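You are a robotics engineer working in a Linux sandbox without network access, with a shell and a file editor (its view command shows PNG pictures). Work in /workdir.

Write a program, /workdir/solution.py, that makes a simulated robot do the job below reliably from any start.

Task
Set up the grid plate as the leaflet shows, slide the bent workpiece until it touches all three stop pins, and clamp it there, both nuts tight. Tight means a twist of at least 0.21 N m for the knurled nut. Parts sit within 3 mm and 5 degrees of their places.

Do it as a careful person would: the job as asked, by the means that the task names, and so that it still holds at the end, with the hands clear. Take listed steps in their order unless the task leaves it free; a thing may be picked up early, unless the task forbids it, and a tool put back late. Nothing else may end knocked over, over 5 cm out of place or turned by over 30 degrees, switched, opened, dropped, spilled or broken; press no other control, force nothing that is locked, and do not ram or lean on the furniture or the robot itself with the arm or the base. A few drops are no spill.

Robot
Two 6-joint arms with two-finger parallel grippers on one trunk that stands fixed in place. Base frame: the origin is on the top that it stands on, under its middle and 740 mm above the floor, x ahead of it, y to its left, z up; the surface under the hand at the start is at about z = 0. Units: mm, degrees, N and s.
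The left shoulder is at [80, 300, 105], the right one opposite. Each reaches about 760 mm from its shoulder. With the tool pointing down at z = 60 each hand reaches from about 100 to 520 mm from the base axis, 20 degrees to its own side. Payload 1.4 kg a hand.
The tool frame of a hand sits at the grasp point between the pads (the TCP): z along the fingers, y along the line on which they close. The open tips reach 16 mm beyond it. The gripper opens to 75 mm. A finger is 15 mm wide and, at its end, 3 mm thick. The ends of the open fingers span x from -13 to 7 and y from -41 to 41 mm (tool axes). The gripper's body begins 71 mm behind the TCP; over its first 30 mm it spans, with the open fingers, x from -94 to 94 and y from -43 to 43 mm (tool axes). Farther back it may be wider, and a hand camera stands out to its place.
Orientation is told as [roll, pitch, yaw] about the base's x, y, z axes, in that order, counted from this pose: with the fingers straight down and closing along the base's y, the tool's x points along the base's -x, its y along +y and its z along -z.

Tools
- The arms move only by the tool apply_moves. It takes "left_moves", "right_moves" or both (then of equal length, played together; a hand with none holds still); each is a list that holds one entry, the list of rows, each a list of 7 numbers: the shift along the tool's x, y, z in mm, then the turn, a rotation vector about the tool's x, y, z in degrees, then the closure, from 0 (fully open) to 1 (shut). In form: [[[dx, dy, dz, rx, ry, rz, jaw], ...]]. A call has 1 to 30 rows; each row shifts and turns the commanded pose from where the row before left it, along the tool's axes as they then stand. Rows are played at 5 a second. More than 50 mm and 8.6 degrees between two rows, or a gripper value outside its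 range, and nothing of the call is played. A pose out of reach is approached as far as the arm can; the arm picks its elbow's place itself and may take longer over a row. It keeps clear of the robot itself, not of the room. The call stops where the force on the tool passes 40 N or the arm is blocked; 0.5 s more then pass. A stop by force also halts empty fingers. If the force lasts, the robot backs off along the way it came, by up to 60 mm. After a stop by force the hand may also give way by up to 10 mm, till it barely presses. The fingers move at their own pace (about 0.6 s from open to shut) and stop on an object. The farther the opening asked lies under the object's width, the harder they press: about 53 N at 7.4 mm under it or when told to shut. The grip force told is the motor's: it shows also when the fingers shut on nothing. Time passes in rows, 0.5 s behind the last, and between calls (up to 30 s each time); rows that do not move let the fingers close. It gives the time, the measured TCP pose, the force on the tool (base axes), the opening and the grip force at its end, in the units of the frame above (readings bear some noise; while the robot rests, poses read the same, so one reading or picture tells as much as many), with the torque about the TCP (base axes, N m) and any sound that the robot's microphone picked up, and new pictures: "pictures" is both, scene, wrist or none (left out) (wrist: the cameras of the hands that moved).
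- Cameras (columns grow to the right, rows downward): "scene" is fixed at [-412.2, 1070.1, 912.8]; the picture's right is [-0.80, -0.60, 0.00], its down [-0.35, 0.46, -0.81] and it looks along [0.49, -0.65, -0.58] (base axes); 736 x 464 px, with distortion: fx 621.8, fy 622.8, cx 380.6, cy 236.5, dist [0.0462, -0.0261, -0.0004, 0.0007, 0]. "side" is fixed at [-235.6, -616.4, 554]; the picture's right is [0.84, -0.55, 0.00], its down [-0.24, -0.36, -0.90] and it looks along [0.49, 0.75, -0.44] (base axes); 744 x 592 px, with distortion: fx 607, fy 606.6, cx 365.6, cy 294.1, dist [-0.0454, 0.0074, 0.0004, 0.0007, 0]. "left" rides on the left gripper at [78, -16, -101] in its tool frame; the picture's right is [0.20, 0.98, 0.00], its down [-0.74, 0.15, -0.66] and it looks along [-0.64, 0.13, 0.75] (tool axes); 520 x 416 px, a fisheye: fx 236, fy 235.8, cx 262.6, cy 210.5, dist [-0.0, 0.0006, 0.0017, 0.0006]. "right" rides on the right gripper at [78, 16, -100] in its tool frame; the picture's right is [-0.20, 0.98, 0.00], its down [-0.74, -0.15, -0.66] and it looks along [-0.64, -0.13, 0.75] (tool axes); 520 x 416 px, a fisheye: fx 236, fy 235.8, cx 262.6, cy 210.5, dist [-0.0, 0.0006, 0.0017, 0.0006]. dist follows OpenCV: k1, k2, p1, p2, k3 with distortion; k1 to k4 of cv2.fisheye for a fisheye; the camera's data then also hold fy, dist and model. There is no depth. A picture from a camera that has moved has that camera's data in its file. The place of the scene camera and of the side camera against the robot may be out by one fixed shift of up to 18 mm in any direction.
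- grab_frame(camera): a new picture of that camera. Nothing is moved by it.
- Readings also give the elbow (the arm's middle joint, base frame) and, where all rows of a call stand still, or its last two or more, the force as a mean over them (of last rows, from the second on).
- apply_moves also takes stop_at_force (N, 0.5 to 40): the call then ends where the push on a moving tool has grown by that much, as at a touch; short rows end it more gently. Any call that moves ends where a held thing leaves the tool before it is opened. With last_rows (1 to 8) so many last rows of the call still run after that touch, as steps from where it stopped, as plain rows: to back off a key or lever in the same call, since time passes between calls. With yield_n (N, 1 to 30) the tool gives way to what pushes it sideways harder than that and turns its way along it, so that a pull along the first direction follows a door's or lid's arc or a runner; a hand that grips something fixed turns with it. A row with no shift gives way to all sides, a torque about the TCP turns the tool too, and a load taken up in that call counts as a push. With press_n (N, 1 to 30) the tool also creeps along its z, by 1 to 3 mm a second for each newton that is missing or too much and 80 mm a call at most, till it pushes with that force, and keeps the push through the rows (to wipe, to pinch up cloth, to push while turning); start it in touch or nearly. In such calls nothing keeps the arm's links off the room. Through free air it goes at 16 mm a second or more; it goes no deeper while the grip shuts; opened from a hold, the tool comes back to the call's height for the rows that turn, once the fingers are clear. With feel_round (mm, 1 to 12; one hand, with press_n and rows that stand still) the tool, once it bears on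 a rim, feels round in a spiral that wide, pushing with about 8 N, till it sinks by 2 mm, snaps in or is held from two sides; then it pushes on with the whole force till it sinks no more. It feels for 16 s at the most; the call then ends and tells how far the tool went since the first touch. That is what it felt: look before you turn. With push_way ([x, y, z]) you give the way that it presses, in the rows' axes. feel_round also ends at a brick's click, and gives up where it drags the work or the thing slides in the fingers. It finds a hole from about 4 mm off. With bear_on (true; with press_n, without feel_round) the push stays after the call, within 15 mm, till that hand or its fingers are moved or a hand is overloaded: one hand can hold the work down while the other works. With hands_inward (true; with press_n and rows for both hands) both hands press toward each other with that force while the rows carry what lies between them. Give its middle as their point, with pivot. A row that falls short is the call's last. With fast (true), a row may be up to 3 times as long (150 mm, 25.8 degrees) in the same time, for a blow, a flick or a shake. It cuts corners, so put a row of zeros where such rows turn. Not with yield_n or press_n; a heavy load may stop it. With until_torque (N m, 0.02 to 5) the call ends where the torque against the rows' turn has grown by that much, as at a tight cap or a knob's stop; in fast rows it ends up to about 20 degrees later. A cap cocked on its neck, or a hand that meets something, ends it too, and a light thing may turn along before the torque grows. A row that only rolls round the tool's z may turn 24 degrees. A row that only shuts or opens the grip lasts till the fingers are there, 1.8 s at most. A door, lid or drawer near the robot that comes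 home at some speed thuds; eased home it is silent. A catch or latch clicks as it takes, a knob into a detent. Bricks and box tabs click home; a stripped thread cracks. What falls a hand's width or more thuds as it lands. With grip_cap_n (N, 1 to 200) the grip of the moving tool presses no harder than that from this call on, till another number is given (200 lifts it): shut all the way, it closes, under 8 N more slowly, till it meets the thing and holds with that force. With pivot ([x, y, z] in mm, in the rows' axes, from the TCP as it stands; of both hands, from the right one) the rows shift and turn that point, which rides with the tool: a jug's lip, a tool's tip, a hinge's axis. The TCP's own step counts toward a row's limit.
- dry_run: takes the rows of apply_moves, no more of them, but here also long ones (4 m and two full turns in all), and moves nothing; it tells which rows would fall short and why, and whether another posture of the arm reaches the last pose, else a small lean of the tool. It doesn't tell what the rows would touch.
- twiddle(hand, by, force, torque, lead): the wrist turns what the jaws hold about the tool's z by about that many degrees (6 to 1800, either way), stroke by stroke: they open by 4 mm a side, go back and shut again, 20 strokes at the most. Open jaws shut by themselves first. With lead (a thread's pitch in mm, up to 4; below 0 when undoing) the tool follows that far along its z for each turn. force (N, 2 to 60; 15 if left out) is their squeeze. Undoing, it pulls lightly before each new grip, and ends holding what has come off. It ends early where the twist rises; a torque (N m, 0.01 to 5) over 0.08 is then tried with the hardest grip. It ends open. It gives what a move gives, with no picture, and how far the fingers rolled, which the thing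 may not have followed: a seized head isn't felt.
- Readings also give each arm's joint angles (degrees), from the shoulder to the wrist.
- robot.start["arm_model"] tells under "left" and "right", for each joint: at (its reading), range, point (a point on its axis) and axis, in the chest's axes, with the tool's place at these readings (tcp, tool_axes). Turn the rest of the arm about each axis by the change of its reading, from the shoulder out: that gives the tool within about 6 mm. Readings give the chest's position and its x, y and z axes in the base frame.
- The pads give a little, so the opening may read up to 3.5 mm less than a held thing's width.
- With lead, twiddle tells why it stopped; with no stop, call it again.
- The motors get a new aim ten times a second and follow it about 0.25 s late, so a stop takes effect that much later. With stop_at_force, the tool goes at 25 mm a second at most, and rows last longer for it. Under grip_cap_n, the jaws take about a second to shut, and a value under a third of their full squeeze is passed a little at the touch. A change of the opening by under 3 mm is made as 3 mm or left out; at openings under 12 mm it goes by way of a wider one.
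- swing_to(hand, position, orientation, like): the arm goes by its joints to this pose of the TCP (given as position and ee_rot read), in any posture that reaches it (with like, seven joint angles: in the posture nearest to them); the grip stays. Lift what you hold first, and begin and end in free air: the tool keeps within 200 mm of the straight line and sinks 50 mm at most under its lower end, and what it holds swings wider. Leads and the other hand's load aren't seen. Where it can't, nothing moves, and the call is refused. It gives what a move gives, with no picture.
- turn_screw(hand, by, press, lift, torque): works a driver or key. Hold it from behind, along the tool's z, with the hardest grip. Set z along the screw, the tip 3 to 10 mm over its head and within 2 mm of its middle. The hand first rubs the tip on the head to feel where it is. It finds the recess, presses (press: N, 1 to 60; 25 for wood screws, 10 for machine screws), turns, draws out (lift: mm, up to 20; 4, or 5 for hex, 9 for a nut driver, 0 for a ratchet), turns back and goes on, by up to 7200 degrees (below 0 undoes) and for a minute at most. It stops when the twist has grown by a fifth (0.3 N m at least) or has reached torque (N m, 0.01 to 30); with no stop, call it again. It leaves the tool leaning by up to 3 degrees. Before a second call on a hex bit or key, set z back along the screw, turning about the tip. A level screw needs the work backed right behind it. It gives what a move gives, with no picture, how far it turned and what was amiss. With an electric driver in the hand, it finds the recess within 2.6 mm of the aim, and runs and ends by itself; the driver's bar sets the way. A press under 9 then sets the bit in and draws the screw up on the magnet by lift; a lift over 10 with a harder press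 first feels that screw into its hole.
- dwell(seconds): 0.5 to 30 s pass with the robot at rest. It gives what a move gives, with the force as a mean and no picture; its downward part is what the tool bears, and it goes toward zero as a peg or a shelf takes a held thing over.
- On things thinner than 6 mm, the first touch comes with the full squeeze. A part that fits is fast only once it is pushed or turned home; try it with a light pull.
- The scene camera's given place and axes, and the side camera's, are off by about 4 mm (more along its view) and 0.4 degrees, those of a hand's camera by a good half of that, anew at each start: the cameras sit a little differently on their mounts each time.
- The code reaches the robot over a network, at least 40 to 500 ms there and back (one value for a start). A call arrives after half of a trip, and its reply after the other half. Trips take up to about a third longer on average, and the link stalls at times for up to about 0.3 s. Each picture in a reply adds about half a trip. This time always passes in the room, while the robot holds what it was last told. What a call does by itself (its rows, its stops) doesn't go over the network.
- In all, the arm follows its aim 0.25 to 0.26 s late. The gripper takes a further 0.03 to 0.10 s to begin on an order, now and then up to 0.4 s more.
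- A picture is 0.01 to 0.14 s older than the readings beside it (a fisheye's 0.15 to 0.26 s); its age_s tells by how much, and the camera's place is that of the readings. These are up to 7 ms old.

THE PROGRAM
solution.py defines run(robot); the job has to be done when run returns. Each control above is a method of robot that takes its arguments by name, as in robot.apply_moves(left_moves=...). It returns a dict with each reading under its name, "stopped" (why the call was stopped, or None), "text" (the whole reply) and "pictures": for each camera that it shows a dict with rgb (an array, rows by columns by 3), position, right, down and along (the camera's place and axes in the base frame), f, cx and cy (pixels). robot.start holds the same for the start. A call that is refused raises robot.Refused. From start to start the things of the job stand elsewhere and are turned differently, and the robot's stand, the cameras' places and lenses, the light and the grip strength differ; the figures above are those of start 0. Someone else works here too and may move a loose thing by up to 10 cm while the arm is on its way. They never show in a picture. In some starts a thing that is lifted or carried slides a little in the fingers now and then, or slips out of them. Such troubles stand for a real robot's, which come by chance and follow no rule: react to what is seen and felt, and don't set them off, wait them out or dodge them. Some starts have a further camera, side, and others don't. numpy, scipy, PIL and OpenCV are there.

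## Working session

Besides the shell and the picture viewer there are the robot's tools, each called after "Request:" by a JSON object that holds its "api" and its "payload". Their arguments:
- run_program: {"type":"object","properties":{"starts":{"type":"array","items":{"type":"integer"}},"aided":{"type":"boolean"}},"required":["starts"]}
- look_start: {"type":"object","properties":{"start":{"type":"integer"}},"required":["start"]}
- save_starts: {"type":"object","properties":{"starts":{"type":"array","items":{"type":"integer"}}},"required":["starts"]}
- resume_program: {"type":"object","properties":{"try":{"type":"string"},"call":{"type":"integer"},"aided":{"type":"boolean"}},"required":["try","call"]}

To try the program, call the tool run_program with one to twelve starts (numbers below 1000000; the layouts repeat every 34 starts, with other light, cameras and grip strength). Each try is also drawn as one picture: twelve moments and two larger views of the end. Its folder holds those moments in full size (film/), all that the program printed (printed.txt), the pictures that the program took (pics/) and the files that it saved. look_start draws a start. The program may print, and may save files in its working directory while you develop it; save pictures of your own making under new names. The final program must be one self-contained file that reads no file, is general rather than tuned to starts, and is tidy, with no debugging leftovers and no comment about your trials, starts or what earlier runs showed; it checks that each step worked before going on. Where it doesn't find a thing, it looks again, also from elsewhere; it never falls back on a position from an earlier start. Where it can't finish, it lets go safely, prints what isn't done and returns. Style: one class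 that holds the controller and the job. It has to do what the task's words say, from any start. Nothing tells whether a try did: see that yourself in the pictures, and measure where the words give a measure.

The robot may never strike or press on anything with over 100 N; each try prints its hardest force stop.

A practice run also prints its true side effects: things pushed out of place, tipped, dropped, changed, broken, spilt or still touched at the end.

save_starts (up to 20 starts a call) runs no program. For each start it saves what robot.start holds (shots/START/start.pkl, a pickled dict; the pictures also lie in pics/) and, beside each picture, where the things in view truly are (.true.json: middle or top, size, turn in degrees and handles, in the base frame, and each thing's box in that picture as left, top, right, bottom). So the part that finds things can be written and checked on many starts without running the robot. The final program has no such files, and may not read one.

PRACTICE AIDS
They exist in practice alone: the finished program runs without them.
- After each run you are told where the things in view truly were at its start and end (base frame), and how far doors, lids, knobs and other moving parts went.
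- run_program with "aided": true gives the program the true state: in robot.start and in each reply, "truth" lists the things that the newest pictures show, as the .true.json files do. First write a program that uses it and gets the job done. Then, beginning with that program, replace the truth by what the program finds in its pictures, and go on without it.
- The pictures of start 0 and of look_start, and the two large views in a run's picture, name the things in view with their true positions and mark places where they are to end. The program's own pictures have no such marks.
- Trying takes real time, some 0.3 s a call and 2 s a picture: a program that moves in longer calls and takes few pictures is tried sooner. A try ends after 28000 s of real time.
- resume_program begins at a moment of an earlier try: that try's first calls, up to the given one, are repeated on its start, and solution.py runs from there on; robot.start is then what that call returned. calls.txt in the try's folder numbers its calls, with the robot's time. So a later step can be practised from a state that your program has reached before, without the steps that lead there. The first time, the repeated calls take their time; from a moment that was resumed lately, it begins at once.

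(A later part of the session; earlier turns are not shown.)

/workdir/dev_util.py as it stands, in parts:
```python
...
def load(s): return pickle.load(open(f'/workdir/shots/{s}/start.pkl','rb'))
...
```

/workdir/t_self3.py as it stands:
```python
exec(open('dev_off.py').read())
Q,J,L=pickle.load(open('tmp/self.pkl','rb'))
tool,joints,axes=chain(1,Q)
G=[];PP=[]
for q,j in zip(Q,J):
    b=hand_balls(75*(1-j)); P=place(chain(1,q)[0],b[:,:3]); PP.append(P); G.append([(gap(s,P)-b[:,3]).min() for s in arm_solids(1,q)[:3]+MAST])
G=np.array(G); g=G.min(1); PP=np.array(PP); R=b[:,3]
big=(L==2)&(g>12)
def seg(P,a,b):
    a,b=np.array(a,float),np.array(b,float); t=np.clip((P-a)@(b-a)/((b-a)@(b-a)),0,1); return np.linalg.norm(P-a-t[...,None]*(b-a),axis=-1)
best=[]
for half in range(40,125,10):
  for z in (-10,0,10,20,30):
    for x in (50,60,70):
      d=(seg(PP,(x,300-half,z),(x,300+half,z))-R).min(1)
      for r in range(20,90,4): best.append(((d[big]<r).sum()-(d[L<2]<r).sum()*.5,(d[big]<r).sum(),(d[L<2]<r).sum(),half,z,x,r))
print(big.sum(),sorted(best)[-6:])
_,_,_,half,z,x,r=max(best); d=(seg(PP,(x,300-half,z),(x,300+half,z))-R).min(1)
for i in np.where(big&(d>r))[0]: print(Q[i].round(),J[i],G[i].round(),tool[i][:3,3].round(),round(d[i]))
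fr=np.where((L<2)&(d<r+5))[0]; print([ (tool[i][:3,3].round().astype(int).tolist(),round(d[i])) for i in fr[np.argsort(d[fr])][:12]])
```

```bash
cd /workdir && cat src/g_act.py
```

```text
    # ---- Close looks

    def unhidden(self, view, part=None):
        """A picture without what the parts hide; given a part, only those in front of it count."""
        eye = view.camera[:3, 3]
        reach = np.inf if part is None else np.linalg.norm(middle(part) - eye)
        before = [other for other in self.parts if other is not part and np.linalg.norm(middle(other) - eye) < reach]
        return masked(view, cover(view, [piece for other in before for piece in part_pieces(other)], 2))

    def refit(self, view, part, frame, spread, turns=(0,)):
        """Corrects a part's pose from a picture, if it is about where it was taken to be, or turned about the frame's y."""
        view = self.unhidden(view, part)
        for angle in turns:
            for reaches in ((9, 6, 4, 3, 2, 2), (22, 14, 9, 6, 4, 3, 2, 2)):
                guess = frame @ pose(turn(Y, angle)) @ np.linalg.inv(frame) @ part.at
                fit = fit_outline([view], part.kind, guess, frame, spread, reaches)
                if fit.quality > 0.55:
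                    part.at = fit.at
                    return True
        return False

    def refit_resting(self, view, part, spread):
        return self.refit(view, part, pose(position=middle(part)), resting_spread(part, spread))

    def refit_held(self, view, part):
        tool = self.tool(view.arm)
        part.at = tool @ part.grip
        found = self.refit(view, part, tool, [2.5, 0.5, 1.5, 1.5, 3, 1.5], (0, 15, -15, 30, -30))
        part.grip = np.linalg.inv(tool) @ part.at
        return found

    def plate_in(self, view):
        """The plate's pose as one picture has it, which cancels what is left of the arm's errors there."""
        fix = track_holes(self.unhidden(view), np.linalg.inv(self.plate) @ view.camera, HOLES, (6, 3), 0.6)
        if fix is None or fix.miss > 0.6:
            return self.plate
        return view.camera @ np.linalg.inv(fix.camera) @ pose(position=HOLE_DEPTH_SEEN * Z)

    def identify(self, views, part):
        """The kinds and poses that fit near pictures of a part, best first, with scores up to 1."""
        bare, open_views, out = [self.bare(view, part) for view in views], [self.unhidden(view, part) for view in views], []

        def rated(guess, used, spread):
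            fit = fit_outline(open_views[used], guess.kind, guess.at, pose(position=middle(guess)), spread, (7, 5, 3, 2, 2))
            coloured = match(bare[used], guess.kind, place(fit.at, guess.kind.middle), [fit.at], 1)[0][0]
            return 0.6 * fit.quality + 0.4 * coloured, fit.at

        for leaning in (False, True):
            for guess in distinct(self.explain(bare, alike(part.kind), middle(part), leaning), 35, 4):
                if leans(guess):
                    guess.at = rated(guess, slice(None), [4, 4, 4, 10, 10, 10])[1]
                fits = [rated(guess, slice(k, k + 1), resting_spread(guess, 4, 1)) for k in range(len(views))]
                unlikely = 0.05 * leans(guess) + 0.05 * (guess.at[2, 2] < -0.9 and guess.kind is not PAD)
                out.append(new_part(guess.kind, fits[0][1], np.mean([score for score, _ in fits]) - unlikely))
            out.sort(key=lambda guess: -guess.score)
            if out and out[0].score > 0.7:
                break
        return distinct(out, 20, 2)

    def inspect(self, part):
        """Looks at a resting part from near by and follows it if it was moved. It is forgotten if it is not found."""
        for _ in range(3):
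            views, guesses = [], []
            for slant in (36, 64):
                view = self.look_from(slant, middle(part), (160, 200, 260, 340), views)
                if view is None:
                    break
                views.append(view)
                guesses = self.identify(views, part)
                scores = [guess.score for guess in guesses] + [0, 0]
                if scores[0] < 0.25 or scores[0] > max(0.62, scores[1] + 0.11) and not leans(guesses[0]):
                    break
            if guesses and guesses[0].score > 0.45:
                part.kind, part.at, part.score = guesses[0].kind, guesses[0].at, guesses[0].score
                return True
            moved = self.recognise(views, [part.kind], cells_near(middle(part), 150), part) if views else []
            moved = [guess for guess in moved if guess.score > 0.25 and np.linalg.norm(middle(guess) - middle(part)) > 8]
            if not moved:
                break
            part.kind, part.at = moved[0].kind, moved[0].at
        self.forget(part)
        return False

    def forget(self, part):
        self.parts.remove(part)
        self.missed[part.kind] = middle(part) * (X + Y)

    def survey(self):
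        """Pictures of the whole bench from both hands."""
        views = []
        for arm in self.arms:
            self.set_jaw(arm, 75, 0)
            views += [self.look(arm) for q in SURVEY if self.travel(arm, mirrored(arm.side, q) + arm.errors[:6])]
        return views

    def take_stock(self, views):
        """Maps the bench anew, with all the loose parts on it."""
        self.parts = [part for part in self.parts if part.home]
        self.map_bench(views)
        self.parts += self.recognise(views, KINDS)
        self.map_clutter()

    def candidates(self, kind):
        """Things that may be loose parts of a kind: known ones, then ones near where it was lost, then ones anywhere."""
        def known():
            loose = [part for part in self.parts if not part.home and part.kind in alike(kind)]
            return sorted(loose, key=lambda part: (part.kind is not kind, part.at[2, 3] < 4, -part.score))

        def around(point, distances, looks):
            views = []
            for _ in range(looks):
                views += filter(None, [self.look_from(10, point, distances, views)])
                for part in self.recognise(views, [kind], cells_near(point, 260))[:3] if views else ():
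                    self.parts.append(part)
                    yield part

        yield from known()
        if kind in self.missed:
            yield from around(self.missed[kind], (250, 320), 3)
        self.take_stock([self.develop(view) for view in self.survey()])
        yield from known()
        for _, point, _ in islands(opened(self.ground & ~self.clear & ~self.known, 4)):
            yield from around(point, (200, 280), 1)
        for point in dots((160, 420), (0, 280, -280, 560, -560)):
            yield from around(point, (280, 360), 1)

    # ---- Handling

    def grasp(self, part, step):
        """Shuts the fingers on a part. Tells whether they have it."""
        arm, kind = step.arm, part.kind
        self.set_jaw(arm, kind.width + JAW_ROOM, 0)
        if not self.travel(arm, self.solve(arm, hover(step.tool))):
            return False
        before = part.at
        if not self.refit_resting(self.develop(self.look(arm)), part, 1.5):
            return False
        tool = part.at @ np.linalg.inv(before) @ step.tool
        if np.linalg.norm((tool - step.tool)[:3, 3]) > 8:
            return False
        if not self.glide(arm, tool @ pose(position=-4 * Z), 9):
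            self.settle(arm, tool, within=0.9, tries=3)
            self.set_jaw(arm, 0, 4)
        if not self.holds(arm, kind):
            self.let_go(arm, kind)
            return False
        anchor = place(np.linalg.inv(part.at), tool[:3, 3]) * (Z if kind.closing is None else 1)
        part.grip, arm.held = squared(kind, np.linalg.inv(self.tool(arm)) @ part.at, anchor), part
        return True

    def holds(self, arm, kind):
        return abs(arm.width + 1.5 - kind.width) < 3.5

    def unhand(self, arm):
        if arm.held:
            arm.held.at = self.tool(arm) @ arm.held.grip
            arm.held.grip = arm.held = None

    def let_go(self, arm, kind):
        """Opens the fingers and backs away."""
        self.unhand(arm)
        self.set_jaw(arm, kind.width + JAW_ROOM - 4, 3)
        self.glide(arm, hover(self.tool(arm)), 8)

    def tool_for(self, part, at, near):
        """The tool's pose, closest to a given one, that holds a part at a pose."""
        spin = 0
        if part.kind.closing is None:
            local = np.linalg.inv(at) @ near @ part.grip
            spin = np.degrees(np.arctan2(local[1, 0] - local[0, 1], local[0, 0] + local[1, 1]))
        return at @ pose(turn(Z, spin)) @ np.linalg.inv(part.grip)

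    def put(self, part, step):
        """Carries the part in the hand to a stop and sets it down, still held. Tells whether that worked."""
        arm, stop, grip = step.arm, step.stop, part.grip
        if not self.travel(arm, self.solve(arm, shifted(step.tool, stop.rise * Z))):
            return False
        view = self.develop(self.look(arm))
        self.refit_held(view, part)
        at = stop.at if stop.name is None else self.plate_in(view) @ np.linalg.inv(self.plate) @ stop.at
        tool = self.tool_for(part, at, step.tool)
        if twist(part.kind, grip, part.grip) > 5 or np.linalg.norm((tool - step.tool)[:3, 3]) > 6:
            return False
        if self.sunk(part.kind, stop.at):
            return self.seat(arm, part, tool, self.sunk(part.kind, stop.at))
        self.settle(arm, shifted(tool, (stop.rise - 8) * Z), part.kind.middle @ part.grip[:3, :3].T + part.grip[:3, 3], 1.5, 2)
        return not (self.glide(arm, shifted(tool, 3 * Z), 5) or self.glide(arm, shifted(tool, -2 * Z), 2, False))

    def dip(self, arm, depth):
        """Lowers the tool by the shoulder alone, which strays least, and gives its height afterwards."""
        q, reach = self.joints(arm), np.hypot(*(self.tool(arm)[:2, 3] - [60, 300 * arm.side])) - 20
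        self.play([(arm, [q + np.degrees(way / reach) * np.eye(6)[1] for way in np.linspace(0, depth, 6)[1:]])], False)
        return self.tool(arm)[2, 3]

    def seat(self, arm, part, tool, depth):
        """Lowers a held part into its hole or over its stud. Where it bears on the rim, it tries a little to the side."""
        sight = unit((tool[:3, 3] - (tool @ arm.mount)[:3, 3]) * (X + Y))
        floor = tool[2, 3] + (THREAD_LENGTH if part.kind is NUT else 0)
        for along, across in ((0, 0), (1.4, 0), (-1.4, 0), (0, 1.3), (0, -1.3), (2.8, 0), (-2.8, 0)):
            aim = shifted(tool, along * sight + across * np.cross(Z, sight))
            self.glide(arm, shifted(aim, (depth + 4.5) * Z), 5)
            self.settle(arm, shifted(aim, (depth + 2.5) * Z), part.grip[:3, 3], 0.4)
            if self.dip(arm, 10) < tool[2, 3] + depth - 3.8 and self.holds(arm, part.kind):
                self.glide(arm, shifted(tool, (floor - tool[2, 3] - 1) * Z), 3, False)
                if self.tool(arm)[2, 3] < floor + 3.5:
                    return True
            if not self.holds(arm, part.kind):
                return False
        self.glide(arm, shifted(tool, (depth + LIFT) * Z), 5)
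        return False

    def dropped(self, arm):
        """Whether the part has left the fingers. Then it is lost till it is found again."""
        part = arm.held
        if self.holds(arm, part.kind) and (part.kind is not WORKPIECE or self.refit_held(self.develop(self.look(arm)), part)):
            return False
        self.let_go(arm, part.kind)
        self.forget(part)
        return True

    def set_aside(self, arm):
        """Leaves the part in the hand at the nearest free place."""
        part, here = arm.held, self.tool(arm)[:3, 3]
        for stop in sorted(self.relays(part), key=lambda stop: np.linalg.norm(stop.at[:3, 3] - here) + 30 * stop.cost)[:40]:
            step = self.plan(part, stop, arm)
            if step and self.put(part, step):
                return self.let_go(arm, part.kind)
            if step and self.dropped(arm):
                return None
        lowest = place(self.tool(arm) @ part.grip, part.kind.corners)[:, 2].min()
        self.glide(arm, shifted(self.tool(arm), -lowest * Z), 4, False, stop_at_force=12)
        return self.let_go(arm, part.kind)

    def carry(self, part, goal):
        """Takes a part to a goal, or to a place from which it can be taken better. Tells whether it is at the goal."""
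        step = self.plan(part, goal)
        if step is None or not self.grasp(part, step):
            part.score -= 0.5
            return False
        arm = step.arm
        self.glide(arm, shifted(self.tool(arm), step.stop.rise * Z), 5)
        for _ in range(4):
            step = self.holds(arm, part.kind) and self.plan(part, goal, arm)
            if step and self.put(part, step):
                self.let_go(arm, part.kind)
                return step.stop is goal
            if self.dropped(arm):
                return False
        self.set_aside(arm)
        return False
```

```bash
cd /workdir && cat src/h_job.py src/z_run.py dev_log.py dev_run.py build.py
```

```text
    # ---- The job

    def get_bearings(self):
        """Calibrates both arms on the plate, maps the bench and finds the parts."""
        raised = [(arm, mirrored(arm.side, SURVEY[0])) for arm in self.arms]
        rows = max(len(self.sweep(arm, [q])) for arm, q in raised)
        self.play([(arm, self.sweep(arm, [q], rows)) for arm, q in raised])
        views = self.survey()
        for arm in self.arms:
            self.learn_camera(arm, [view for view in views if view.arm is arm])
        unused = [self.develop(view) for view in views]
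        for _ in range(2):
            unused = [view for view in unused if not self.sight_plate(view)]
        if self.plate is None:
            raise Unfinished("the grid plate was not found")
        self.map_bench([view for view in self.rebased(views) if view.arm.sightings])
        self.map_clutter(BIN_HEIGHT)
        for arm in self.arms[::-1]:
            for _ in range(4 if arm.sightings else 7):
                been = np.array([sighting.q for sighting in arm.sightings] + [view.q for view in views if view.arm is arm][len(SURVEY):] + [arm.q])

                def rate(sight, q):
                    novelty = np.linalg.norm((q[:, None] - been) * [1, 1.5, 1.5, 1, 1, 0.4], axis=2).min(1)
                    return 4 * np.maximum(0, sight[:, 2] + 0.8) + np.abs(q[:, 4]) / 40 - novelty / 30

                view = self.look_at(arm, self.plate[:3, 3], (230, 300, 380), rate)
                if view is not None:
                    views.append(view)
                    self.sight_plate(view)
        self.take_stock(self.rebased(views))

    def rebased(self, views):
        for view in views:
            view.camera = self.camera(view.arm, view.q, view.slack)
        return views

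    def offset(self, part, at, view):
        """How far a picture shows a part from a pose on the plate: shift and turn. None if it does not show it there."""
        part.at = at = self.plate_in(view) @ at
        turning = 1 if part.kind.closing is None else 5
        if not self.refit(view, part, pose(position=middle(part)), [2, 2, 2, 1.5, 1.5, turning]):
            return None
        return as_change(np.linalg.inv(at) @ part.at)

    def sits(self, part, at):
        """Whether a part that was just let go is seen at its place, by the hand as it stands or else from elsewhere."""
        views = [self.develop(self.look(self.busy))]
        while views[-1] is not None:
            off = self.offset(part, at, views[-1])
            if off is not None and np.linalg.norm(off[:3]) < 3.5 and np.linalg.norm(off[3:5]) < 4 and abs(off[5]) < 3:
                part.at = self.plate @ at @ nudge(off * (part.kind.closing is not None))
                return True
            if len(views) == 3:
                break
            views.append(self.look_from(35, place(self.plate @ at, part.kind.middle), (160, 220), views))
        return False

    def install(self, entry):
        """Brings a part to its place in the fixture."""
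        kind = entry.kind
        at = shifted(entry.at, OFF_THE_PINS * (kind is WORKPIECE))
        rests = shifted(at, THREAD_LENGTH * Z * (kind is NUT))
        for _ in range(14):
            part = next((part for part in self.candidates(kind) if self.inspect(part) and part.kind is kind), None)
            if part is None:
                raise Unfinished(f"no loose {kind.name} was found")
            if self.carry(part, self.stop(kind, self.plate @ at, name=entry.hole)) and self.sits(part, rests):
                part.home = entry
                return part
        raise Unfinished(f"the {kind.name} could not be put at {entry.hole}")

    def gaps(self, piece):
        """The workpiece's gaps to the three pins, as a picture from above shows them."""
        view = self.look_from(0, place(self.plate, np.array([-15.0, -5, 17])), (170, 220))
        at = np.linalg.inv(self.plate) @ piece.at
        off = None if view is None else self.offset(piece, at, view)
        if off is None:
            return np.full(3, np.inf)
        piece.at = self.plate @ at @ nudge(off)
        pins = [GRID[entry.hole] + 16 * Z for entry in FIXTURE if entry.kind is PIN]
        return gap(part_solids(piece)[0], place(self.plate, np.array(pins))) - 8

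    def slide(self, piece):
        """Slides the workpiece by its flange against the end pin and the side pins, then pushes it home with one finger."""
        goal = self.stop(WORKPIECE, self.plate @ piece.home.at, name=piece.home.hole)
        for _ in range(5):
            step = self.plan(piece, goal)
            if step and self.grasp(piece, step):
                arm, (x, y, _) = step.arm, self.plate[:3, :3].T
                tool = self.tool_for(piece, goal.at, step.tool)
                tool[2, 3] = self.tool(arm)[2, 3]
                self.glide(arm, shifted(tool, -3 * x + (self.tool(arm) - tool)[:3, 3] @ y * y), 1.5, False)
                self.glide(arm, shifted(tool, -3 * x + 4 * y), 1.5, False)
                self.unhand(arm)
                self.set_jaw(arm, 16, 3)
                self.glide(arm, shifted(tool, 7 * y), 1.5, False)
                self.glide(arm, shifted(tool, -3 * x + 12 * y), 1, False)
                self.glide(arm, shifted(tool, -3 * x), 2)
                self.glide(arm, hover(self.tool(arm)), 8)
            if self.gaps(piece).max() < 0.5:
                return
        raise Unfinished("the workpiece does not touch all three pins")

    def free_turn(self, arm, nut):
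        """The widest run of headings, falling, through which an upright hand can turn a nut."""
        yaws = np.arange(180, -180, -6.0)
        q = self.solve(arm, self.on_nut(nut.at, yaws, 0))
        free = self.reachable(arm, q, 5) & self.reachable(arm, self.solve(arm, self.on_nut(nut.at, yaws, HOVER)), 3)
        if free.any():
            free[free] = self.clearance(arm, q[free], NUT.width + JAW_ROOM, self.obstacles(arm, nut))[1] > 3
        runs = [np.cumprod(np.roll(free, -first)).sum() for first in range(len(yaws))]
        return yaws[np.argmax(runs)] - 6.0 * np.arange(min(max(runs), 34))

    def on_nut(self, at, yaws, height):
        return at @ pose(turn(Z, yaws) @ DOWN, np.multiply.outer(20 + height + 0 * yaws, Z))

    def tighten(self, nut):
        """Runs a nut down its stud, stroke by stroke, and twists it tight. Tells whether it took the twist."""
        arm, yaws = max(((arm, self.free_turn(arm, nut)) for arm in self.arms),
                        key=lambda choice: len(choice[1]) + 0.5 * (choice[0] is self.busy))
        self.set_jaw(arm, NUT.width + JAW_ROOM - 4, 0)
        if len(yaws) < 5 or not self.travel(arm, self.solve(arm, self.on_nut(nut.at, yaws[0], HOVER))):
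            return False
        at = self.plate_in(self.develop(self.look(arm))) @ nut.home.at
        height, tight = max(nut.at[2, 3] - at[2, 3], 0), False
        self.glide(arm, self.on_nut(at, yaws[0], height), 7)
        fall = THREAD_PITCH * (yaws[0] - yaws) / 360
        for _ in range(int(1.6 * THREAD_LENGTH / fall[-1])):
            self.set_jaw(arm, 0, 3)
            if not self.holds(arm, NUT):
                break
            ring = self.solve(arm, self.on_nut(at, yaws[1:], height - 0.8 - fall[1:]))
            tight = self.play([(arm, ring)], False, until_torque=0.25) and self.twist_tight(arm, at, height, yaws[-1])
            if tight:
                break
            height = max(height - fall[-1], 0)
            self.set_jaw(arm, NUT.width + JAW_ROOM - 4, 2)
            back = yaws[:np.abs((self.yaw_on(arm, at) - yaws + 180) % 360 - 180).argmin() + 1][::-1]
            self.play([(arm, self.solve(arm, self.on_nut(at, np.r_[back[1::2], yaws[0]], height)))], fast=True)
        self.let_go(arm, NUT)
        nut.at = shifted(self.plate @ nut.home.at, (0 if tight else height) * Z)
        return bool(tight)

    def yaw_on(self, arm, at):
        return heading((np.linalg.inv(at) @ self.tool(arm))[:3, :3] @ -X)

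    def twist_tight(self, arm, at, height, last):
        """Twists on in small steps till the wrist trails far enough, then eases off. False if the nut still runs."""
        yaw, lags = self.yaw_on(arm, at), [0]
        for turned in np.arange(2, min((yaw - last) % 360 + 4, 40), 1.5):
            self.play([(arm, self.solve(arm, self.on_nut(at, np.array([yaw - turned]), height - 0.8)))], False)
            lags.append(arm.q[5] - arm.aim[5])
            if lags[-1] > TIGHT_LAG:
                break
        self.play([(arm, [self.joints(arm)])], False)
        return lags[-1] > TIGHT_LAG or len(lags) > 12 and min(lags[-8:]) > LEAST_LAG

    def clamp(self, nut):
        """Tightens a nut and sees that it is down on its strap."""
        for _ in range(3):
            if self.tighten(nut) and self.sits(nut, nut.home.at):
                return
        raise Unfinished(f"the nut at {nut.home.hole} is not tight")

    def work(self):
        self.get_bearings()
        for part in [part for part in self.parts if part.at[2, 3] > 4 and gap(self.plate_solid(), part.at[None, :3, 3])[0] < 20]:
            self.inspect(part)
        for entry in FIXTURE:
            part = self.install(entry)
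            if entry.kind is WORKPIECE:
                piece = part
                self.slide(piece)
            elif entry.kind is STRAP and entry.hole == STUDS[-1] and self.gaps(piece).max() > 0.5:
                self.slide(piece)
        nuts = [part for part in self.parts if part.home and part.kind is NUT]
        for nut in nuts + nuts[:1]:
            self.clamp(nut)

    def run(self):
        try:
            self.work()
            print("The workpiece is clamped against its three pins and both nuts are tight.")
        except (Unfinished, self.robot.Refused) as trouble:
            left = [f"{entry.kind.name} at {entry.hole}" for entry in FIXTURE if entry not in [part.home for part in self.parts]]
            print(f"Not done: {trouble}. Not in place: {', '.join(left) or 'nothing'}. The workpiece is not clamped.")
        for arm in self.arms:
            if arm.held:
                self.set_aside(arm)
        for arm in sorted(self.arms, key=lambda arm: arm is not self.busy):
            self.park(arm)


def run(robot):
    Fixturer(robot).run()

# ---- dev logging
import pickle,time
np.set_printoptions(suppress=True,linewidth=200,precision=1)
LOG=open('log.txt','w'); F=None; VIEWS=[]
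def log(*a): print(f"{getattr(F,'reply',{}).get('t',0):.0f}s #{CALLS[0]}",*a,file=LOG,flush=True)
CALLS=[0]
class Spy:
    def __init__(s,r): s.r=r; s.start=r.start; s.Refused=r.Refused
    def __getattr__(s,n):
        def call(**k):
            CALLS[0]+=1; out=getattr(s.r,n)(**k)
            if out.get('stopped') or n not in('apply_moves','grab_frame') or 'press_n' in k or 'sound' in out['text']: log(n,'|',' '.join(l for l in out['text'].splitlines() if not l.startswith(('left_','right_','chest','t:')))[:600])
            return out
        return call
def wrap(name,after):
    old=getattr(Fixturer,name)
    def new(self,*a,**k):
        t=time.process_time(); r=old(self,*a,**k); after(self,r,time.process_time()-t,*a,**k); return r
    setattr(Fixturer,name,new)
def _look(f,v,dt,arm):
    v.n=len(VIEWS); v.t=getattr(f,'reply',{}).get('t',0)
    VIEWS.append(dict(hand=arm.name,rgb=cv2.imencode('.png',v.rgb)[1],q=v.q,slack=v.slack,width=v.width,lens=v.lens,others=[q for _,q in v.others],fits=[],errors=arm.errors,plate=f.plate,t=v.t))
wrap('look',_look)
_fo=fit_outline
def fit_outline(views,kind,at,frame,spread,reaches):
    r=_fo(views,kind,at,frame,spread,reaches); v=views[0]
    if hasattr(v,'n'):
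        VIEWS[v.n]['fits'].append((kind.name,at,r.at,r.quality,v.camera)); reaches[0]==7 or log(f'  fit v{v.n} {kind.name} q={r.quality:.2f}',r.change,'at',place(r.at,kind.middle))
    return r
wrap('plan',lambda f,r,dt,part,goal,holder=None: log('plan',part.kind.name,'held' if holder else '',r and f"{r.arm.name} cost {r.cost:.1f} stop {r.stop.name} {r.stop.at[:3,3]} axis {r.stop.at[:3,2]} toolz {r.tool[:3,2]} q {f.solve(r.arm,r.tool).round()}",f'{dt:.1f}cpu'))
wrap('grasp',lambda f,r,dt,part,step: log('grasp',r,'w',step.arm.width,part.grip is not None and part.grip[:3,3]))
wrap('plate_in',lambda f,r,dt,v: log('  plate_in',r is not f.plate and as_change(np.linalg.inv(f.plate)@r)))
def _glide(f,r,dt,arm,goal,*a,**k):
    if arm.held or r: log('  glide',r or '',f.tool(arm)[:3,3]-goal[:3,3],'F',arm.force,'w',arm.width)
wrap('glide',_glide)
wrap('settle',lambda f,r,dt,arm,goal,*a,**k: log('  settle',r,f.tool(arm)[:3,3]-goal[:3,3]))
wrap('go',lambda f,r,dt,arm,goal: r or log('GO FAILED',arm.name,goal,f.joints(arm)))
def desc(g): return f"{g.kind.name} {g.score:.2f} {middle(g)} t{np.degrees(np.arccos(np.clip(g.at[2,2],-1,1))):.0f} y{heading(g.at[:3,0]):.0f}"
wrap('identify',lambda f,r,dt,views,part: log(' identify',[v.n for v in views],' | '.join(map(desc,r)),f'{dt:.1f}cpu'))
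wrap('recognise',lambda f,r,dt,views,*a: log(' recognise',[v.n for v in views],' | '.join(map(desc,r)),f'{dt:.1f}cpu'))
wrap('inspect',lambda f,r,dt,part: r or log('INSPECT FAILED',desc(part)))
wrap('put',lambda f,r,dt,part,step: log('put' if r else 'PUT FAILED',step.stop.name,'grip',part.grip[:3,3]))
wrap('dip',lambda f,r,dt,arm,d: log('  dip',f'{r:.1f}','F',arm.force))
wrap('dropped',lambda f,r,dt,arm: r and log('DROPPED',f.tool(arm)[:3,3]))
wrap('offset',lambda f,r,dt,part,at,v: log('  offset',v.n,r))
wrap('sits',lambda f,r,dt,part,at: log('sits' if r else 'SITS FAILED',part.kind.name))
wrap('gaps',lambda f,r,dt,part: log('gaps',r.round(2).tolist()))
wrap('free_turn',lambda f,r,dt,arm,nut: log('free_turn',arm.name,r[:1],len(r)))
wrap('twist_tight',lambda f,r,dt,arm,at,h,last: log('twist_tight',r,f'h {h:.1f}','T',f.reply[arm.name+'_wrist_torque']))
wrap('tighten',lambda f,r,dt,nut: log('tighten' if r else 'TIGHTEN FAILED'))
wrap('install',lambda f,r,dt,e: log('=== installed',e.kind.name,e.hole))
wrap('get_bearings',lambda f,r,dt: log('plate',f.plate[:3,3],heading(f.plate[:3,0]),[len(a.sightings) for a in f.arms],len(f.leaflet),len(f.rack),f'{dt:.0f}cpu'))
def dump(f):
    pickle.dump(f.robot.start,open('start.pkl','wb')); pickle.dump(VIEWS,open('views.pkl','wb'))
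    pickle.dump(dict(plate=f.plate,arms=[(a.errors,a.mount,getattr(a,'gains',None)) for a in f.arms]),open('cal.pkl','wb'))
def run(robot):
    global F
    F=f=Fixturer(Spy(robot)); t=time.process_time()
    try: f.run()
    except Exception:
        import traceback; log('CRASH',traceback.format_exc()); print('CRASH',traceback.format_exc()[-300:])
    finally:
        dump(f); import resource; log('END cpu',round(time.process_time()-t),'rss',resource.getrusage(0).ru_maxrss//1024,'views',len(VIEWS))
import glob,sys
src=''.join(open(f).read() for f in sorted(glob.glob('/workdir/src/[a-y]_*.py')))
tail=''.join(open(f).read() for f in sys.argv[1:]) if sys.argv[1:] else open('/workdir/src/z_run.py').read()
open('/workdir/solution.py','w').write(src+tail)
compile(src+tail,'solution.py','exec'); print(len((src+tail).splitlines()),'lines')
```

```bash
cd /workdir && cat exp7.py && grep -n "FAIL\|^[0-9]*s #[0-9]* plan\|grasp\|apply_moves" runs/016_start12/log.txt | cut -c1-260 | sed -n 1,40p
```

```text
import pickle,re
def run(robot):
    f=Fixturer(robot); arm=f.arms[0]
    for a in f.arms: a.errors=a.errors*0
    raised=[(a,mirrored(a.side,SURVEY[0])) for a in f.arms]; n=max(len(f.sweep(a,[q])) for a,q in raised)
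    f.play([(a,f.sweep(a,[q],n)) for a,q in raised]); f.park(f.arms[1]); f.go(arm,np.array([20,-5,5,-20,0,0.]))
    rng=np.random.default_rng(1); out=[]
    while len(out)<700:
        if rng.random()<.7: p=[60,300,0]+turn(Z,rng.uniform(-140,140))[:,0]*rng.uniform(50,190)
        else: p=turn(Z,rng.uniform(-60,100))[:,0]*rng.uniform(30,150)
        p[2]=rng.uniform(10,60) if rng.random()<.6 else rng.uniform(60,220)
        T=pose(turn(Z,rng.uniform(-180,180))@turn(Y,rng.uniform(-55,40))@turn(X,rng.normal(0,15))@DOWN,p); q=joints_for(1,T)
        if not f.reachable(arm,q,3): continue
        safe=np.array([np.clip(q[0],-60,120),0,8,-25,q[4],q[5]]); jaw=rng.choice([0,.5])
        path=np.vstack([np.linspace(arm.aim,safe,6),safe+(q-safe)*np.linspace(.28,1,25)[:,None]])
        try: r=robot.dry_run(left_moves=[[[*s,jaw] for s in steps_between(chain(1,path)[0]).tolist()]])
        except robot.Refused as e: print(e); continue
        out.append((path,jaw,r['text']))
    pickle.dump(out,open('dry.pkl','wb'))
5:139s #53 plan pad  left cost 5.6 stop None [267.7 219.7   7.9] axis [-0. -0.  1.] toolz [ 0.  0. -1.] q [-20.   6.  28. -33.  -0.   5.] 1.1cpu
8:147s #58 grasp True w 24.5 [-0.2  0.  33. ]
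10:149s #59 plan pad held left cost 0.0 stop C3 [308.2 220.2   8. ] axis [0. 0. 1.] toolz [-0.  0. -1.] q [-17.  15.  18. -31.  -0.   2.] 0.0cpu
24:165s #70 plan pad  left cost 7.6 stop None [165.6 339.3  -0.2] axis [ 0. -0.  1.] toolz [-0.5  0.  -0.9] q [  8.  13.  35. -18.   4.  -7.] 2.5cpu
27:178s #76 grasp True w 24.3 [-12.4   0.   30.5]
29:179s #77 plan pad held left cost 1.1 stop E3 [308.3 140.2   8. ] axis [0. 0. 1.] toolz [-0.3 -0.3 -0.9] q [-12.  30.   8. -20. -25.  54.] 0.0cpu
30:179s #77 GO FAILED left [-12.1  27.7   3.9 -13.7 -24.6  53.5] [  8.4  11.   34.1 -15.5   4.3  -7. ]
31:179s #77 PUT FAILED E3 grip [-12.4   0.   30.5]
32:179s #77 plan pad held left cost 1.1 stop E3 [308.3 140.2   8. ] axis [0. 0. 1.] toolz [-0.3 -0.3 -0.9] q [-12.  30.   8. -20. -25.  54.] 0.0cpu
33:179s #77 GO FAILED left [-12.1  27.7   3.9 -13.7 -24.6  53.5] [  8.4  11.   34.1 -15.5   4.3  -7. ]
34:179s #77 PUT FAILED E3 grip [-12.4   0.   30.5]
35:179s #77 plan pad held left cost 1.1 stop E3 [308.3 140.2   8. ] axis [0. 0. 1.] toolz [-0.3 -0.3 -0.9] q [-12.  30.   8. -20. -25.  54.] 0.0cpu
36:179s #77 GO FAILED left [-12.1  27.7   3.9 -13.7 -24.6  53.5] [  8.4  11.   34.1 -15.5   4.3  -7. ]
37:179s #77 PUT FAILED E3 grip [-12.4   0.   30.5]
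38:179s #77 plan pad held left cost 1.1 stop E3 [308.3 140.2   8. ] axis [0. 0. 1.] toolz [-0.3 -0.3 -0.9] q [-12.  30.   8. -20. -25.  54.] 0.0cpu
39:179s #77 GO FAILED left [-12.1  27.7   3.9 -13.7 -24.6  53.5] [  8.4  11.   34.1 -15.5   4.3  -7. ]
40:179s #77 PUT FAILED E3 grip [-12.4   0.   30.5]
41:179s #77 plan pad held left cost 24.4 stop G1 [228.4  60.1   8. ] axis [0. 0. 1.] toolz [ 0.3  0.3 -0.9] q [-74.  26.  12. -23.  25. -58.] 2.7cpu
42:179s #77 GO FAILED left [-73.6  23.7   8.7 -17.   24.8 -57.9] [  8.4  11.   34.1 -15.5   4.3  -7. ]
43:179s #77 PUT FAILED G1 grip [-12.4   0.   30.5]
44:179s #77 plan pad held left cost 23.3 stop A5 [388.1 300.3   8. ] axis [0. 0. 1.] toolz [-0.   0.5 -0.9] q [-20.  30.   7. -25.  27. -67.] 7.6cpu
45:179s #77 GO FAILED left [-20.2  27.6   3.5 -19.2  27.2 -66.8] [  8.4  11.   34.1 -15.5   4.3  -7. ]
46:179s #77 PUT FAILED A5 grip [-12.4   0.   30.5]
47:179s #77 plan pad held left cost 20.8 stop A1 [228.1 300.1   8. ] axis [0. 0. 1.] toolz [-0.2 -0.4 -0.9] q [ 23.  14.  31. -20. -17.  34.] 4.5cpu
48:179s #77 GO FAILED left [ 22.9  10.7  27.5 -13.3 -17.   33.7] [  8.4  11.   34.1 -15.5   4.3  -7. ]
49:179s #77 PUT FAILED A1 grip [-12.4   0.   30.5]
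50:179s #77 plan pad held left cost 23.7 stop A5 [388.1 300.3   8. ] axis [0. 0. 1.] toolz [-0.   0.5 -0.9] q [-20.  30.   7. -25.  27. -67.] 7.1cpu
51:179s #77 GO FAILED left [-20.2  27.6   3.5 -19.2  27.2 -66.8] [  8.4  11.   34.1 -15.5   4.3  -7. ]
52:179s #77 PUT FAILED A5 grip [-12.4   0.   30.5]
53:179s #77 plan pad held left cost 23.1 stop A1 [228.1 300.1   8. ] axis [0. 0. 1.] toolz [-0.2 -0.4 -0.9] q [ 23.  14.  31. -20. -17.  34.] 5.6cpu
54:179s #77 GO FAILED left [ 22.9  10.7  27.5 -13.3 -17.   33.7] [  8.4  11.   34.1 -15.5   4.3  -7. ]
55:179s #77 PUT FAILED A1 grip [-12.4   0.   30.5]
56:179s #77 plan pad held left cost 13.8 stop G1 [228.4  60.1   8. ] axis [0. 0. 1.] toolz [ 0.3  0.3 -0.9] q [-74.  26.  12. -23.  25. -58.] 1.6cpu
57:179s #77 GO FAILED left [-73.6  23.7   8.7 -17.   24.8 -57.9] [  8.4  11.   34.1 -15.5   4.3  -7. ]
58:179s #77 PUT FAILED G1 grip [-12.4   0.   30.5]
59:179s #77 plan pad held left cost 21.5 stop A1 [228.1 300.1   8. ] axis [0. 0. 1.] toolz [-0.2 -0.4 -0.9] q [ 23.  14.  31. -20. -17.  34.] 5.4cpu
60:179s #77 GO FAILED left [ 22.9  10.7  27.5 -13.3 -17.   33.7] [  8.4  11.   34.1 -15.5   4.3  -7. ]
61:179s #77 PUT FAILED A1 grip [-12.4   0.   30.5]
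62:179s #77 plan pad held left cost 17.0 stop G1 [228.4  60.1   8. ] axis [0. 0. 1.] toolz [ 0.3  0.3 -0.9] q [-74.  26.  12. -23.  25. -58.] 1.6cpu
63:179s #77 GO FAILED left [-73.6  23.7   8.7 -17.   24.8 -57.9] [  8.4  11.   34.1 -15.5   4.3  -7. ]
```

```bash
cd /workdir && cat dev_off.py && cat t_self4.py | head -40 && python - <<'E'
import pickle
d=pickle.load(open('runs/018_start0/dry.pkl','rb'))
print(type(d),len(d)); print(str(d[0])[:900] if isinstance(d,list) else d.keys())
E
```

```text
import pickle,glob,time,sys,json
from dev_util import save,tile,truth
def source(): return ''.join(open(f).read() for f in sorted(glob.glob('/workdir/src/[a-y]_*.py')))
exec(source())
np.set_printoptions(suppress=True,linewidth=180,precision=2)
def offline(run,name='survey.pkl'):
    f=Fixturer(Record(start=pickle.load(open(f'runs/{run}/start.pkl','rb')))); return f,views_of(f,run,name)
def views_of(f,run,name):
    A={a.name:a for a in f.arms}
    return [Record(**{**d,'arm':A[d['hand']],'others':list(zip(f.arms,d['others']))}) for d in pickle.load(open(f'runs/{run}/{name}','rb'))]
def bright(im): 
    im=im.astype(np.float32); return (255*np.clip(im/np.percentile(im,99.5),0,1)**.7).astype(np.uint8)
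def loaded(run,name='views.pkl'):
    f,V=offline(run,name); c=pickle.load(open(f'runs/{run}/cal.pkl','rb')); f.plate=c['plate']
    for a,(e,m,g) in zip(f.arms,c['arms']): a.errors,a.mount,a.gains=e,m,g; a.base=base_error(a.side,e)
    return f,V
def billboard(v,c,size,px=300):
    """picture rectified on the plane through c facing the camera, z up"""
    d=unit(c-v.camera[:3,3]); r=unit(np.cross(d,Z)) if abs(d[2])<.97 else unit(np.cross(d,X)); u=np.cross(r,d); a=np.linspace(-.5,.5,px)*size
    uv=project(v,c+a[None,:,None]*r-a[:,None,None]*u).astype(np.float32)
    im=cv2.remap((v.rgb*v.arm.gains).astype(np.float32),uv,None,cv2.INTER_CUBIC)
    def to(P):
        w=P-v.camera[:3,3]; w=v.camera[:3,3]+w*(((c-v.camera[:3,3])@d)/(w@d))[...,None]-c
        return np.stack([(w@r/size+.5)*(px-1),(.5-w@u/size)*(px-1)],-1)
    return (255*np.clip(im/max(60,np.percentile(im,99.5)),0,1)**.65).astype(np.uint8),to,np.degrees(np.arccos(-d[2]))

def calibrated(run,name='survey.pkl'):
    f,V=offline(run,name)
    for a in f.arms: f.learn_camera(a,[v for v in V if v.arm is a][:6])
    left=[f.develop(v) for v in V]
    for _ in range(2): left=[v for v in left if not f.sight_plate(v)]
    for v in V: v.camera=f.camera(v.arm,v.q,v.slack)
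    return f,V
def overlay(v,kind,at,size=None,px=300,text=''):
    P=np.vstack([c for _,c in kind.pieces]); c=place(at,(P.min(0)+P.max(0))/2); size=size or np.linalg.norm(np.ptp(P,axis=0))*1.05+6
    im,to,off=billboard(v,c,size,px); im=im.copy()
    for col,pts,pix,n in outline(v,kind,at):
        for p in to(pts): cv2.circle(im,(int(p[0]*8),int(p[1]*8)),7,(255,0,255),-1,cv2.LINE_AA,3)
    cv2.putText(im,f'{off:.0f}deg '+text,(3,12),0,.4,(255,255,0)); return im
SHORT={'rest pad':'pad','stop pin':'pin','spacer sleeve':'sleeve','knurled nut':'nut','clamp strap':'strap','bent steel workpiece':'workpiece'}
KIND={k.name:k for k in (PAD,PIN,SLEEVE,NUT,STRAP,WORKPIECE)}
def logged(run):
    run=glob.glob(f'/workdir/runs/{run}*')[0]
    f=Fixturer(Record(start=pickle.load(open(run+'/start.pkl','rb')))); c=pickle.load(open(run+'/cal.pkl','rb')); f.plate=c['plate']
    for a,(e,m,g) in zip(f.arms,c['arms']): a.errors,a.mount,a.gains=e,m,g; a.base=base_error(a.side,e)
    A={a.name:a for a in f.arms}; L=pickle.load(open(run+'/views.pkl','rb'))
    def get(n):
        d=L[n]; return f.develop(Record(**{**d,'rgb':cv2.imdecode(d['rgb'],1),'arm':A[d['hand']],'others':list(zip(f.arms,d['others']))}))
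    return f,L,get
def cached(run):
    import os
    p=f'/workdir/runs/{run}/cal.pkl'
    if not os.path.exists(p):
        f,V=calibrated(run); pickle.dump(dict(plate=f.plate,arms=[(a.errors,a.mount,a.gains) for a in f.arms]),open(p,'wb'))
    f,V=loaded(run,'survey.pkl'); return f,[f.develop(v) for v in V]
def all_truth(s):
    T={}
    for c in ('scene','left','right','side'):
        try:
            for t in json.load(open(f'/workdir/shots/{s%34}/pics/000_{c}.true.json'))['things']: T[t['name'],tuple(t['centre'])]=t
        except FileNotFoundError: pass
    return list(T.values())
def draw_map(f):
    im=np.zeros((*f.clear.shape,3),np.uint8); im[f.clear]=(0,60,0); im[~f.clear]=(70,70,70)
    for s,c in zip(f.furniture[::-1],[(255,255,0),(200,80,80),(80,80,255),(255,255,255)]): im[gap(s,CELLS+12*Z)<0]=c
    for p in f.parts:
        for s in part_solids(p): im[np.min([gap(s,CELLS+z*Z) for z in range(1,60,6)],0)<1]=(255,0,255)
    return im.transpose(1,0,2)[::-1,::-1]
def judge(found,s):
    out=[]; T=[t for t in all_truth(s) if t['name'] in SHORT]; used=set()
    for t in T:
        c=[(np.linalg.norm(place(g.at,(g.kind.corners.min(0)+g.kind.corners.max(0))/2)-t['centre']),k) for k,g in enumerate(found) if g.kind.name==SHORT[t['name']]]
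        d,k=min(c,default=(999,0))
        if d>22: out.append(f"MISS:{SHORT[t['name']]}{t['centre']}"); continue
        g=found[k]; used.add(k); tilt=np.degrees(np.arccos(np.clip(g.at[2,2],-1,1))); dy=(heading(g.at[:3,0])-t['yaw']+180)%360-180
        out.append(f"{g.kind.name[:3]} {g.score:.2f}/{d:.0f}"+(f" TILT{tilt:.0f}vs{t['tilt']}" if abs(tilt-t['tilt'])>15 else '')+(f' YAW{dy:.0f}' if g.kind.closing is not None and abs(dy)>15 else ''))
    return ' '.join(out)+' || '+' '.join(f"{g.kind.name[:3]} {g.score:.2f}@{middle(g)[0]:.0f},{middle(g)[1]:.0f}" for k,g in enumerate(found) if k not in used)
exec(open('t_self3.py').read().split('def seg')[0])
import re
D=pickle.load(open('runs/018_start0/dry.pkl','rb'))
big=(L==2)&(g>22)
for i in np.where(big)[0][:10]:
    p,j,t=[d for d in D if (np.abs(d[0]-Q[i]).sum(1)<1e-9).any()][0]
    print(Q[i].round(),tool[i][:3,3].round(),'->',chain(1,p[-1])[0][:3,3].round(),re.sub(r'row (\d+)(, \d+)*, (\d+) ',r'\1..\3 ',t)[27:150])
def grid(xs,ys,zs): return np.array([[x,y,z] for x in xs for y in ys for z in zs],float)
bp=grid(range(-90,91,15),(-40,-20,0,20,40),range(-130,21,15)); B=place(tool,bp)
ap=grid(range(0,121,30),range(-130,131,20),range(-20,121,20)); left=(L==2)&(g>12)
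D=np.minimum(*[np.linalg.norm(B[:,:,None].astype(np.float32)-(ap[ap[:,1]>0]*[1,s,1]+[0,300,0]).astype(np.float32),axis=-1) for s in (1,-1)]) if 0 else None
A=ap[ap[:,1]>0]; best=[]
for a in A:
    d=np.minimum(*[np.linalg.norm(B-(a*[1,s,1]+[0,300,0]),axis=-1) for s in (1,-1)]); thr=np.sort(d[L<2],0)[3]; c=(d[left]<thr).sum(0); j=c.argmax(); best.append((c[j],a.tolist(),bp[j].tolist(),round(thr[j])))
print(left.sum(),*sorted(best)[-5:],sep='\n')
<class 'list'> 700
(array([[ 20.33705683,  -4.48855897,   4.31841695, -19.29407828,
          0.37763031,  -0.51493161],
       [  4.26964546,  -3.59084717,   5.05473356, -20.43526262,
          2.74380075,  -3.52604261],
       [-11.7977659 ,  -2.69313538,   5.79105017, -21.57644697,
          5.10997118,  -6.5371536 ],
       [-27.86517727,  -1.79542359,   6.52736678, -22.71763131,
          7.47614162,  -9.5482646 ],
       [-43.93258863,  -0.89771179,   7.26368339, -23.85881566,
          9.84231206, -12.55937559],
       [-60.        ,   0.        ,   8.        , -25.        ,
         12.20848249, -15.57048659],
       [-61.02280936, -15.48948972,  23.19295853, -23.47294096,
         12.20848249, -15.57048659],
       [-61.13239608, -17.14907791,  24.82077551, -23.30932749,
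         12.20848249, -15.57048659],
       [-61.24198279, -18.80866609,  26.4485925 , -23.14571402,
         12.20848249, -15.5
```

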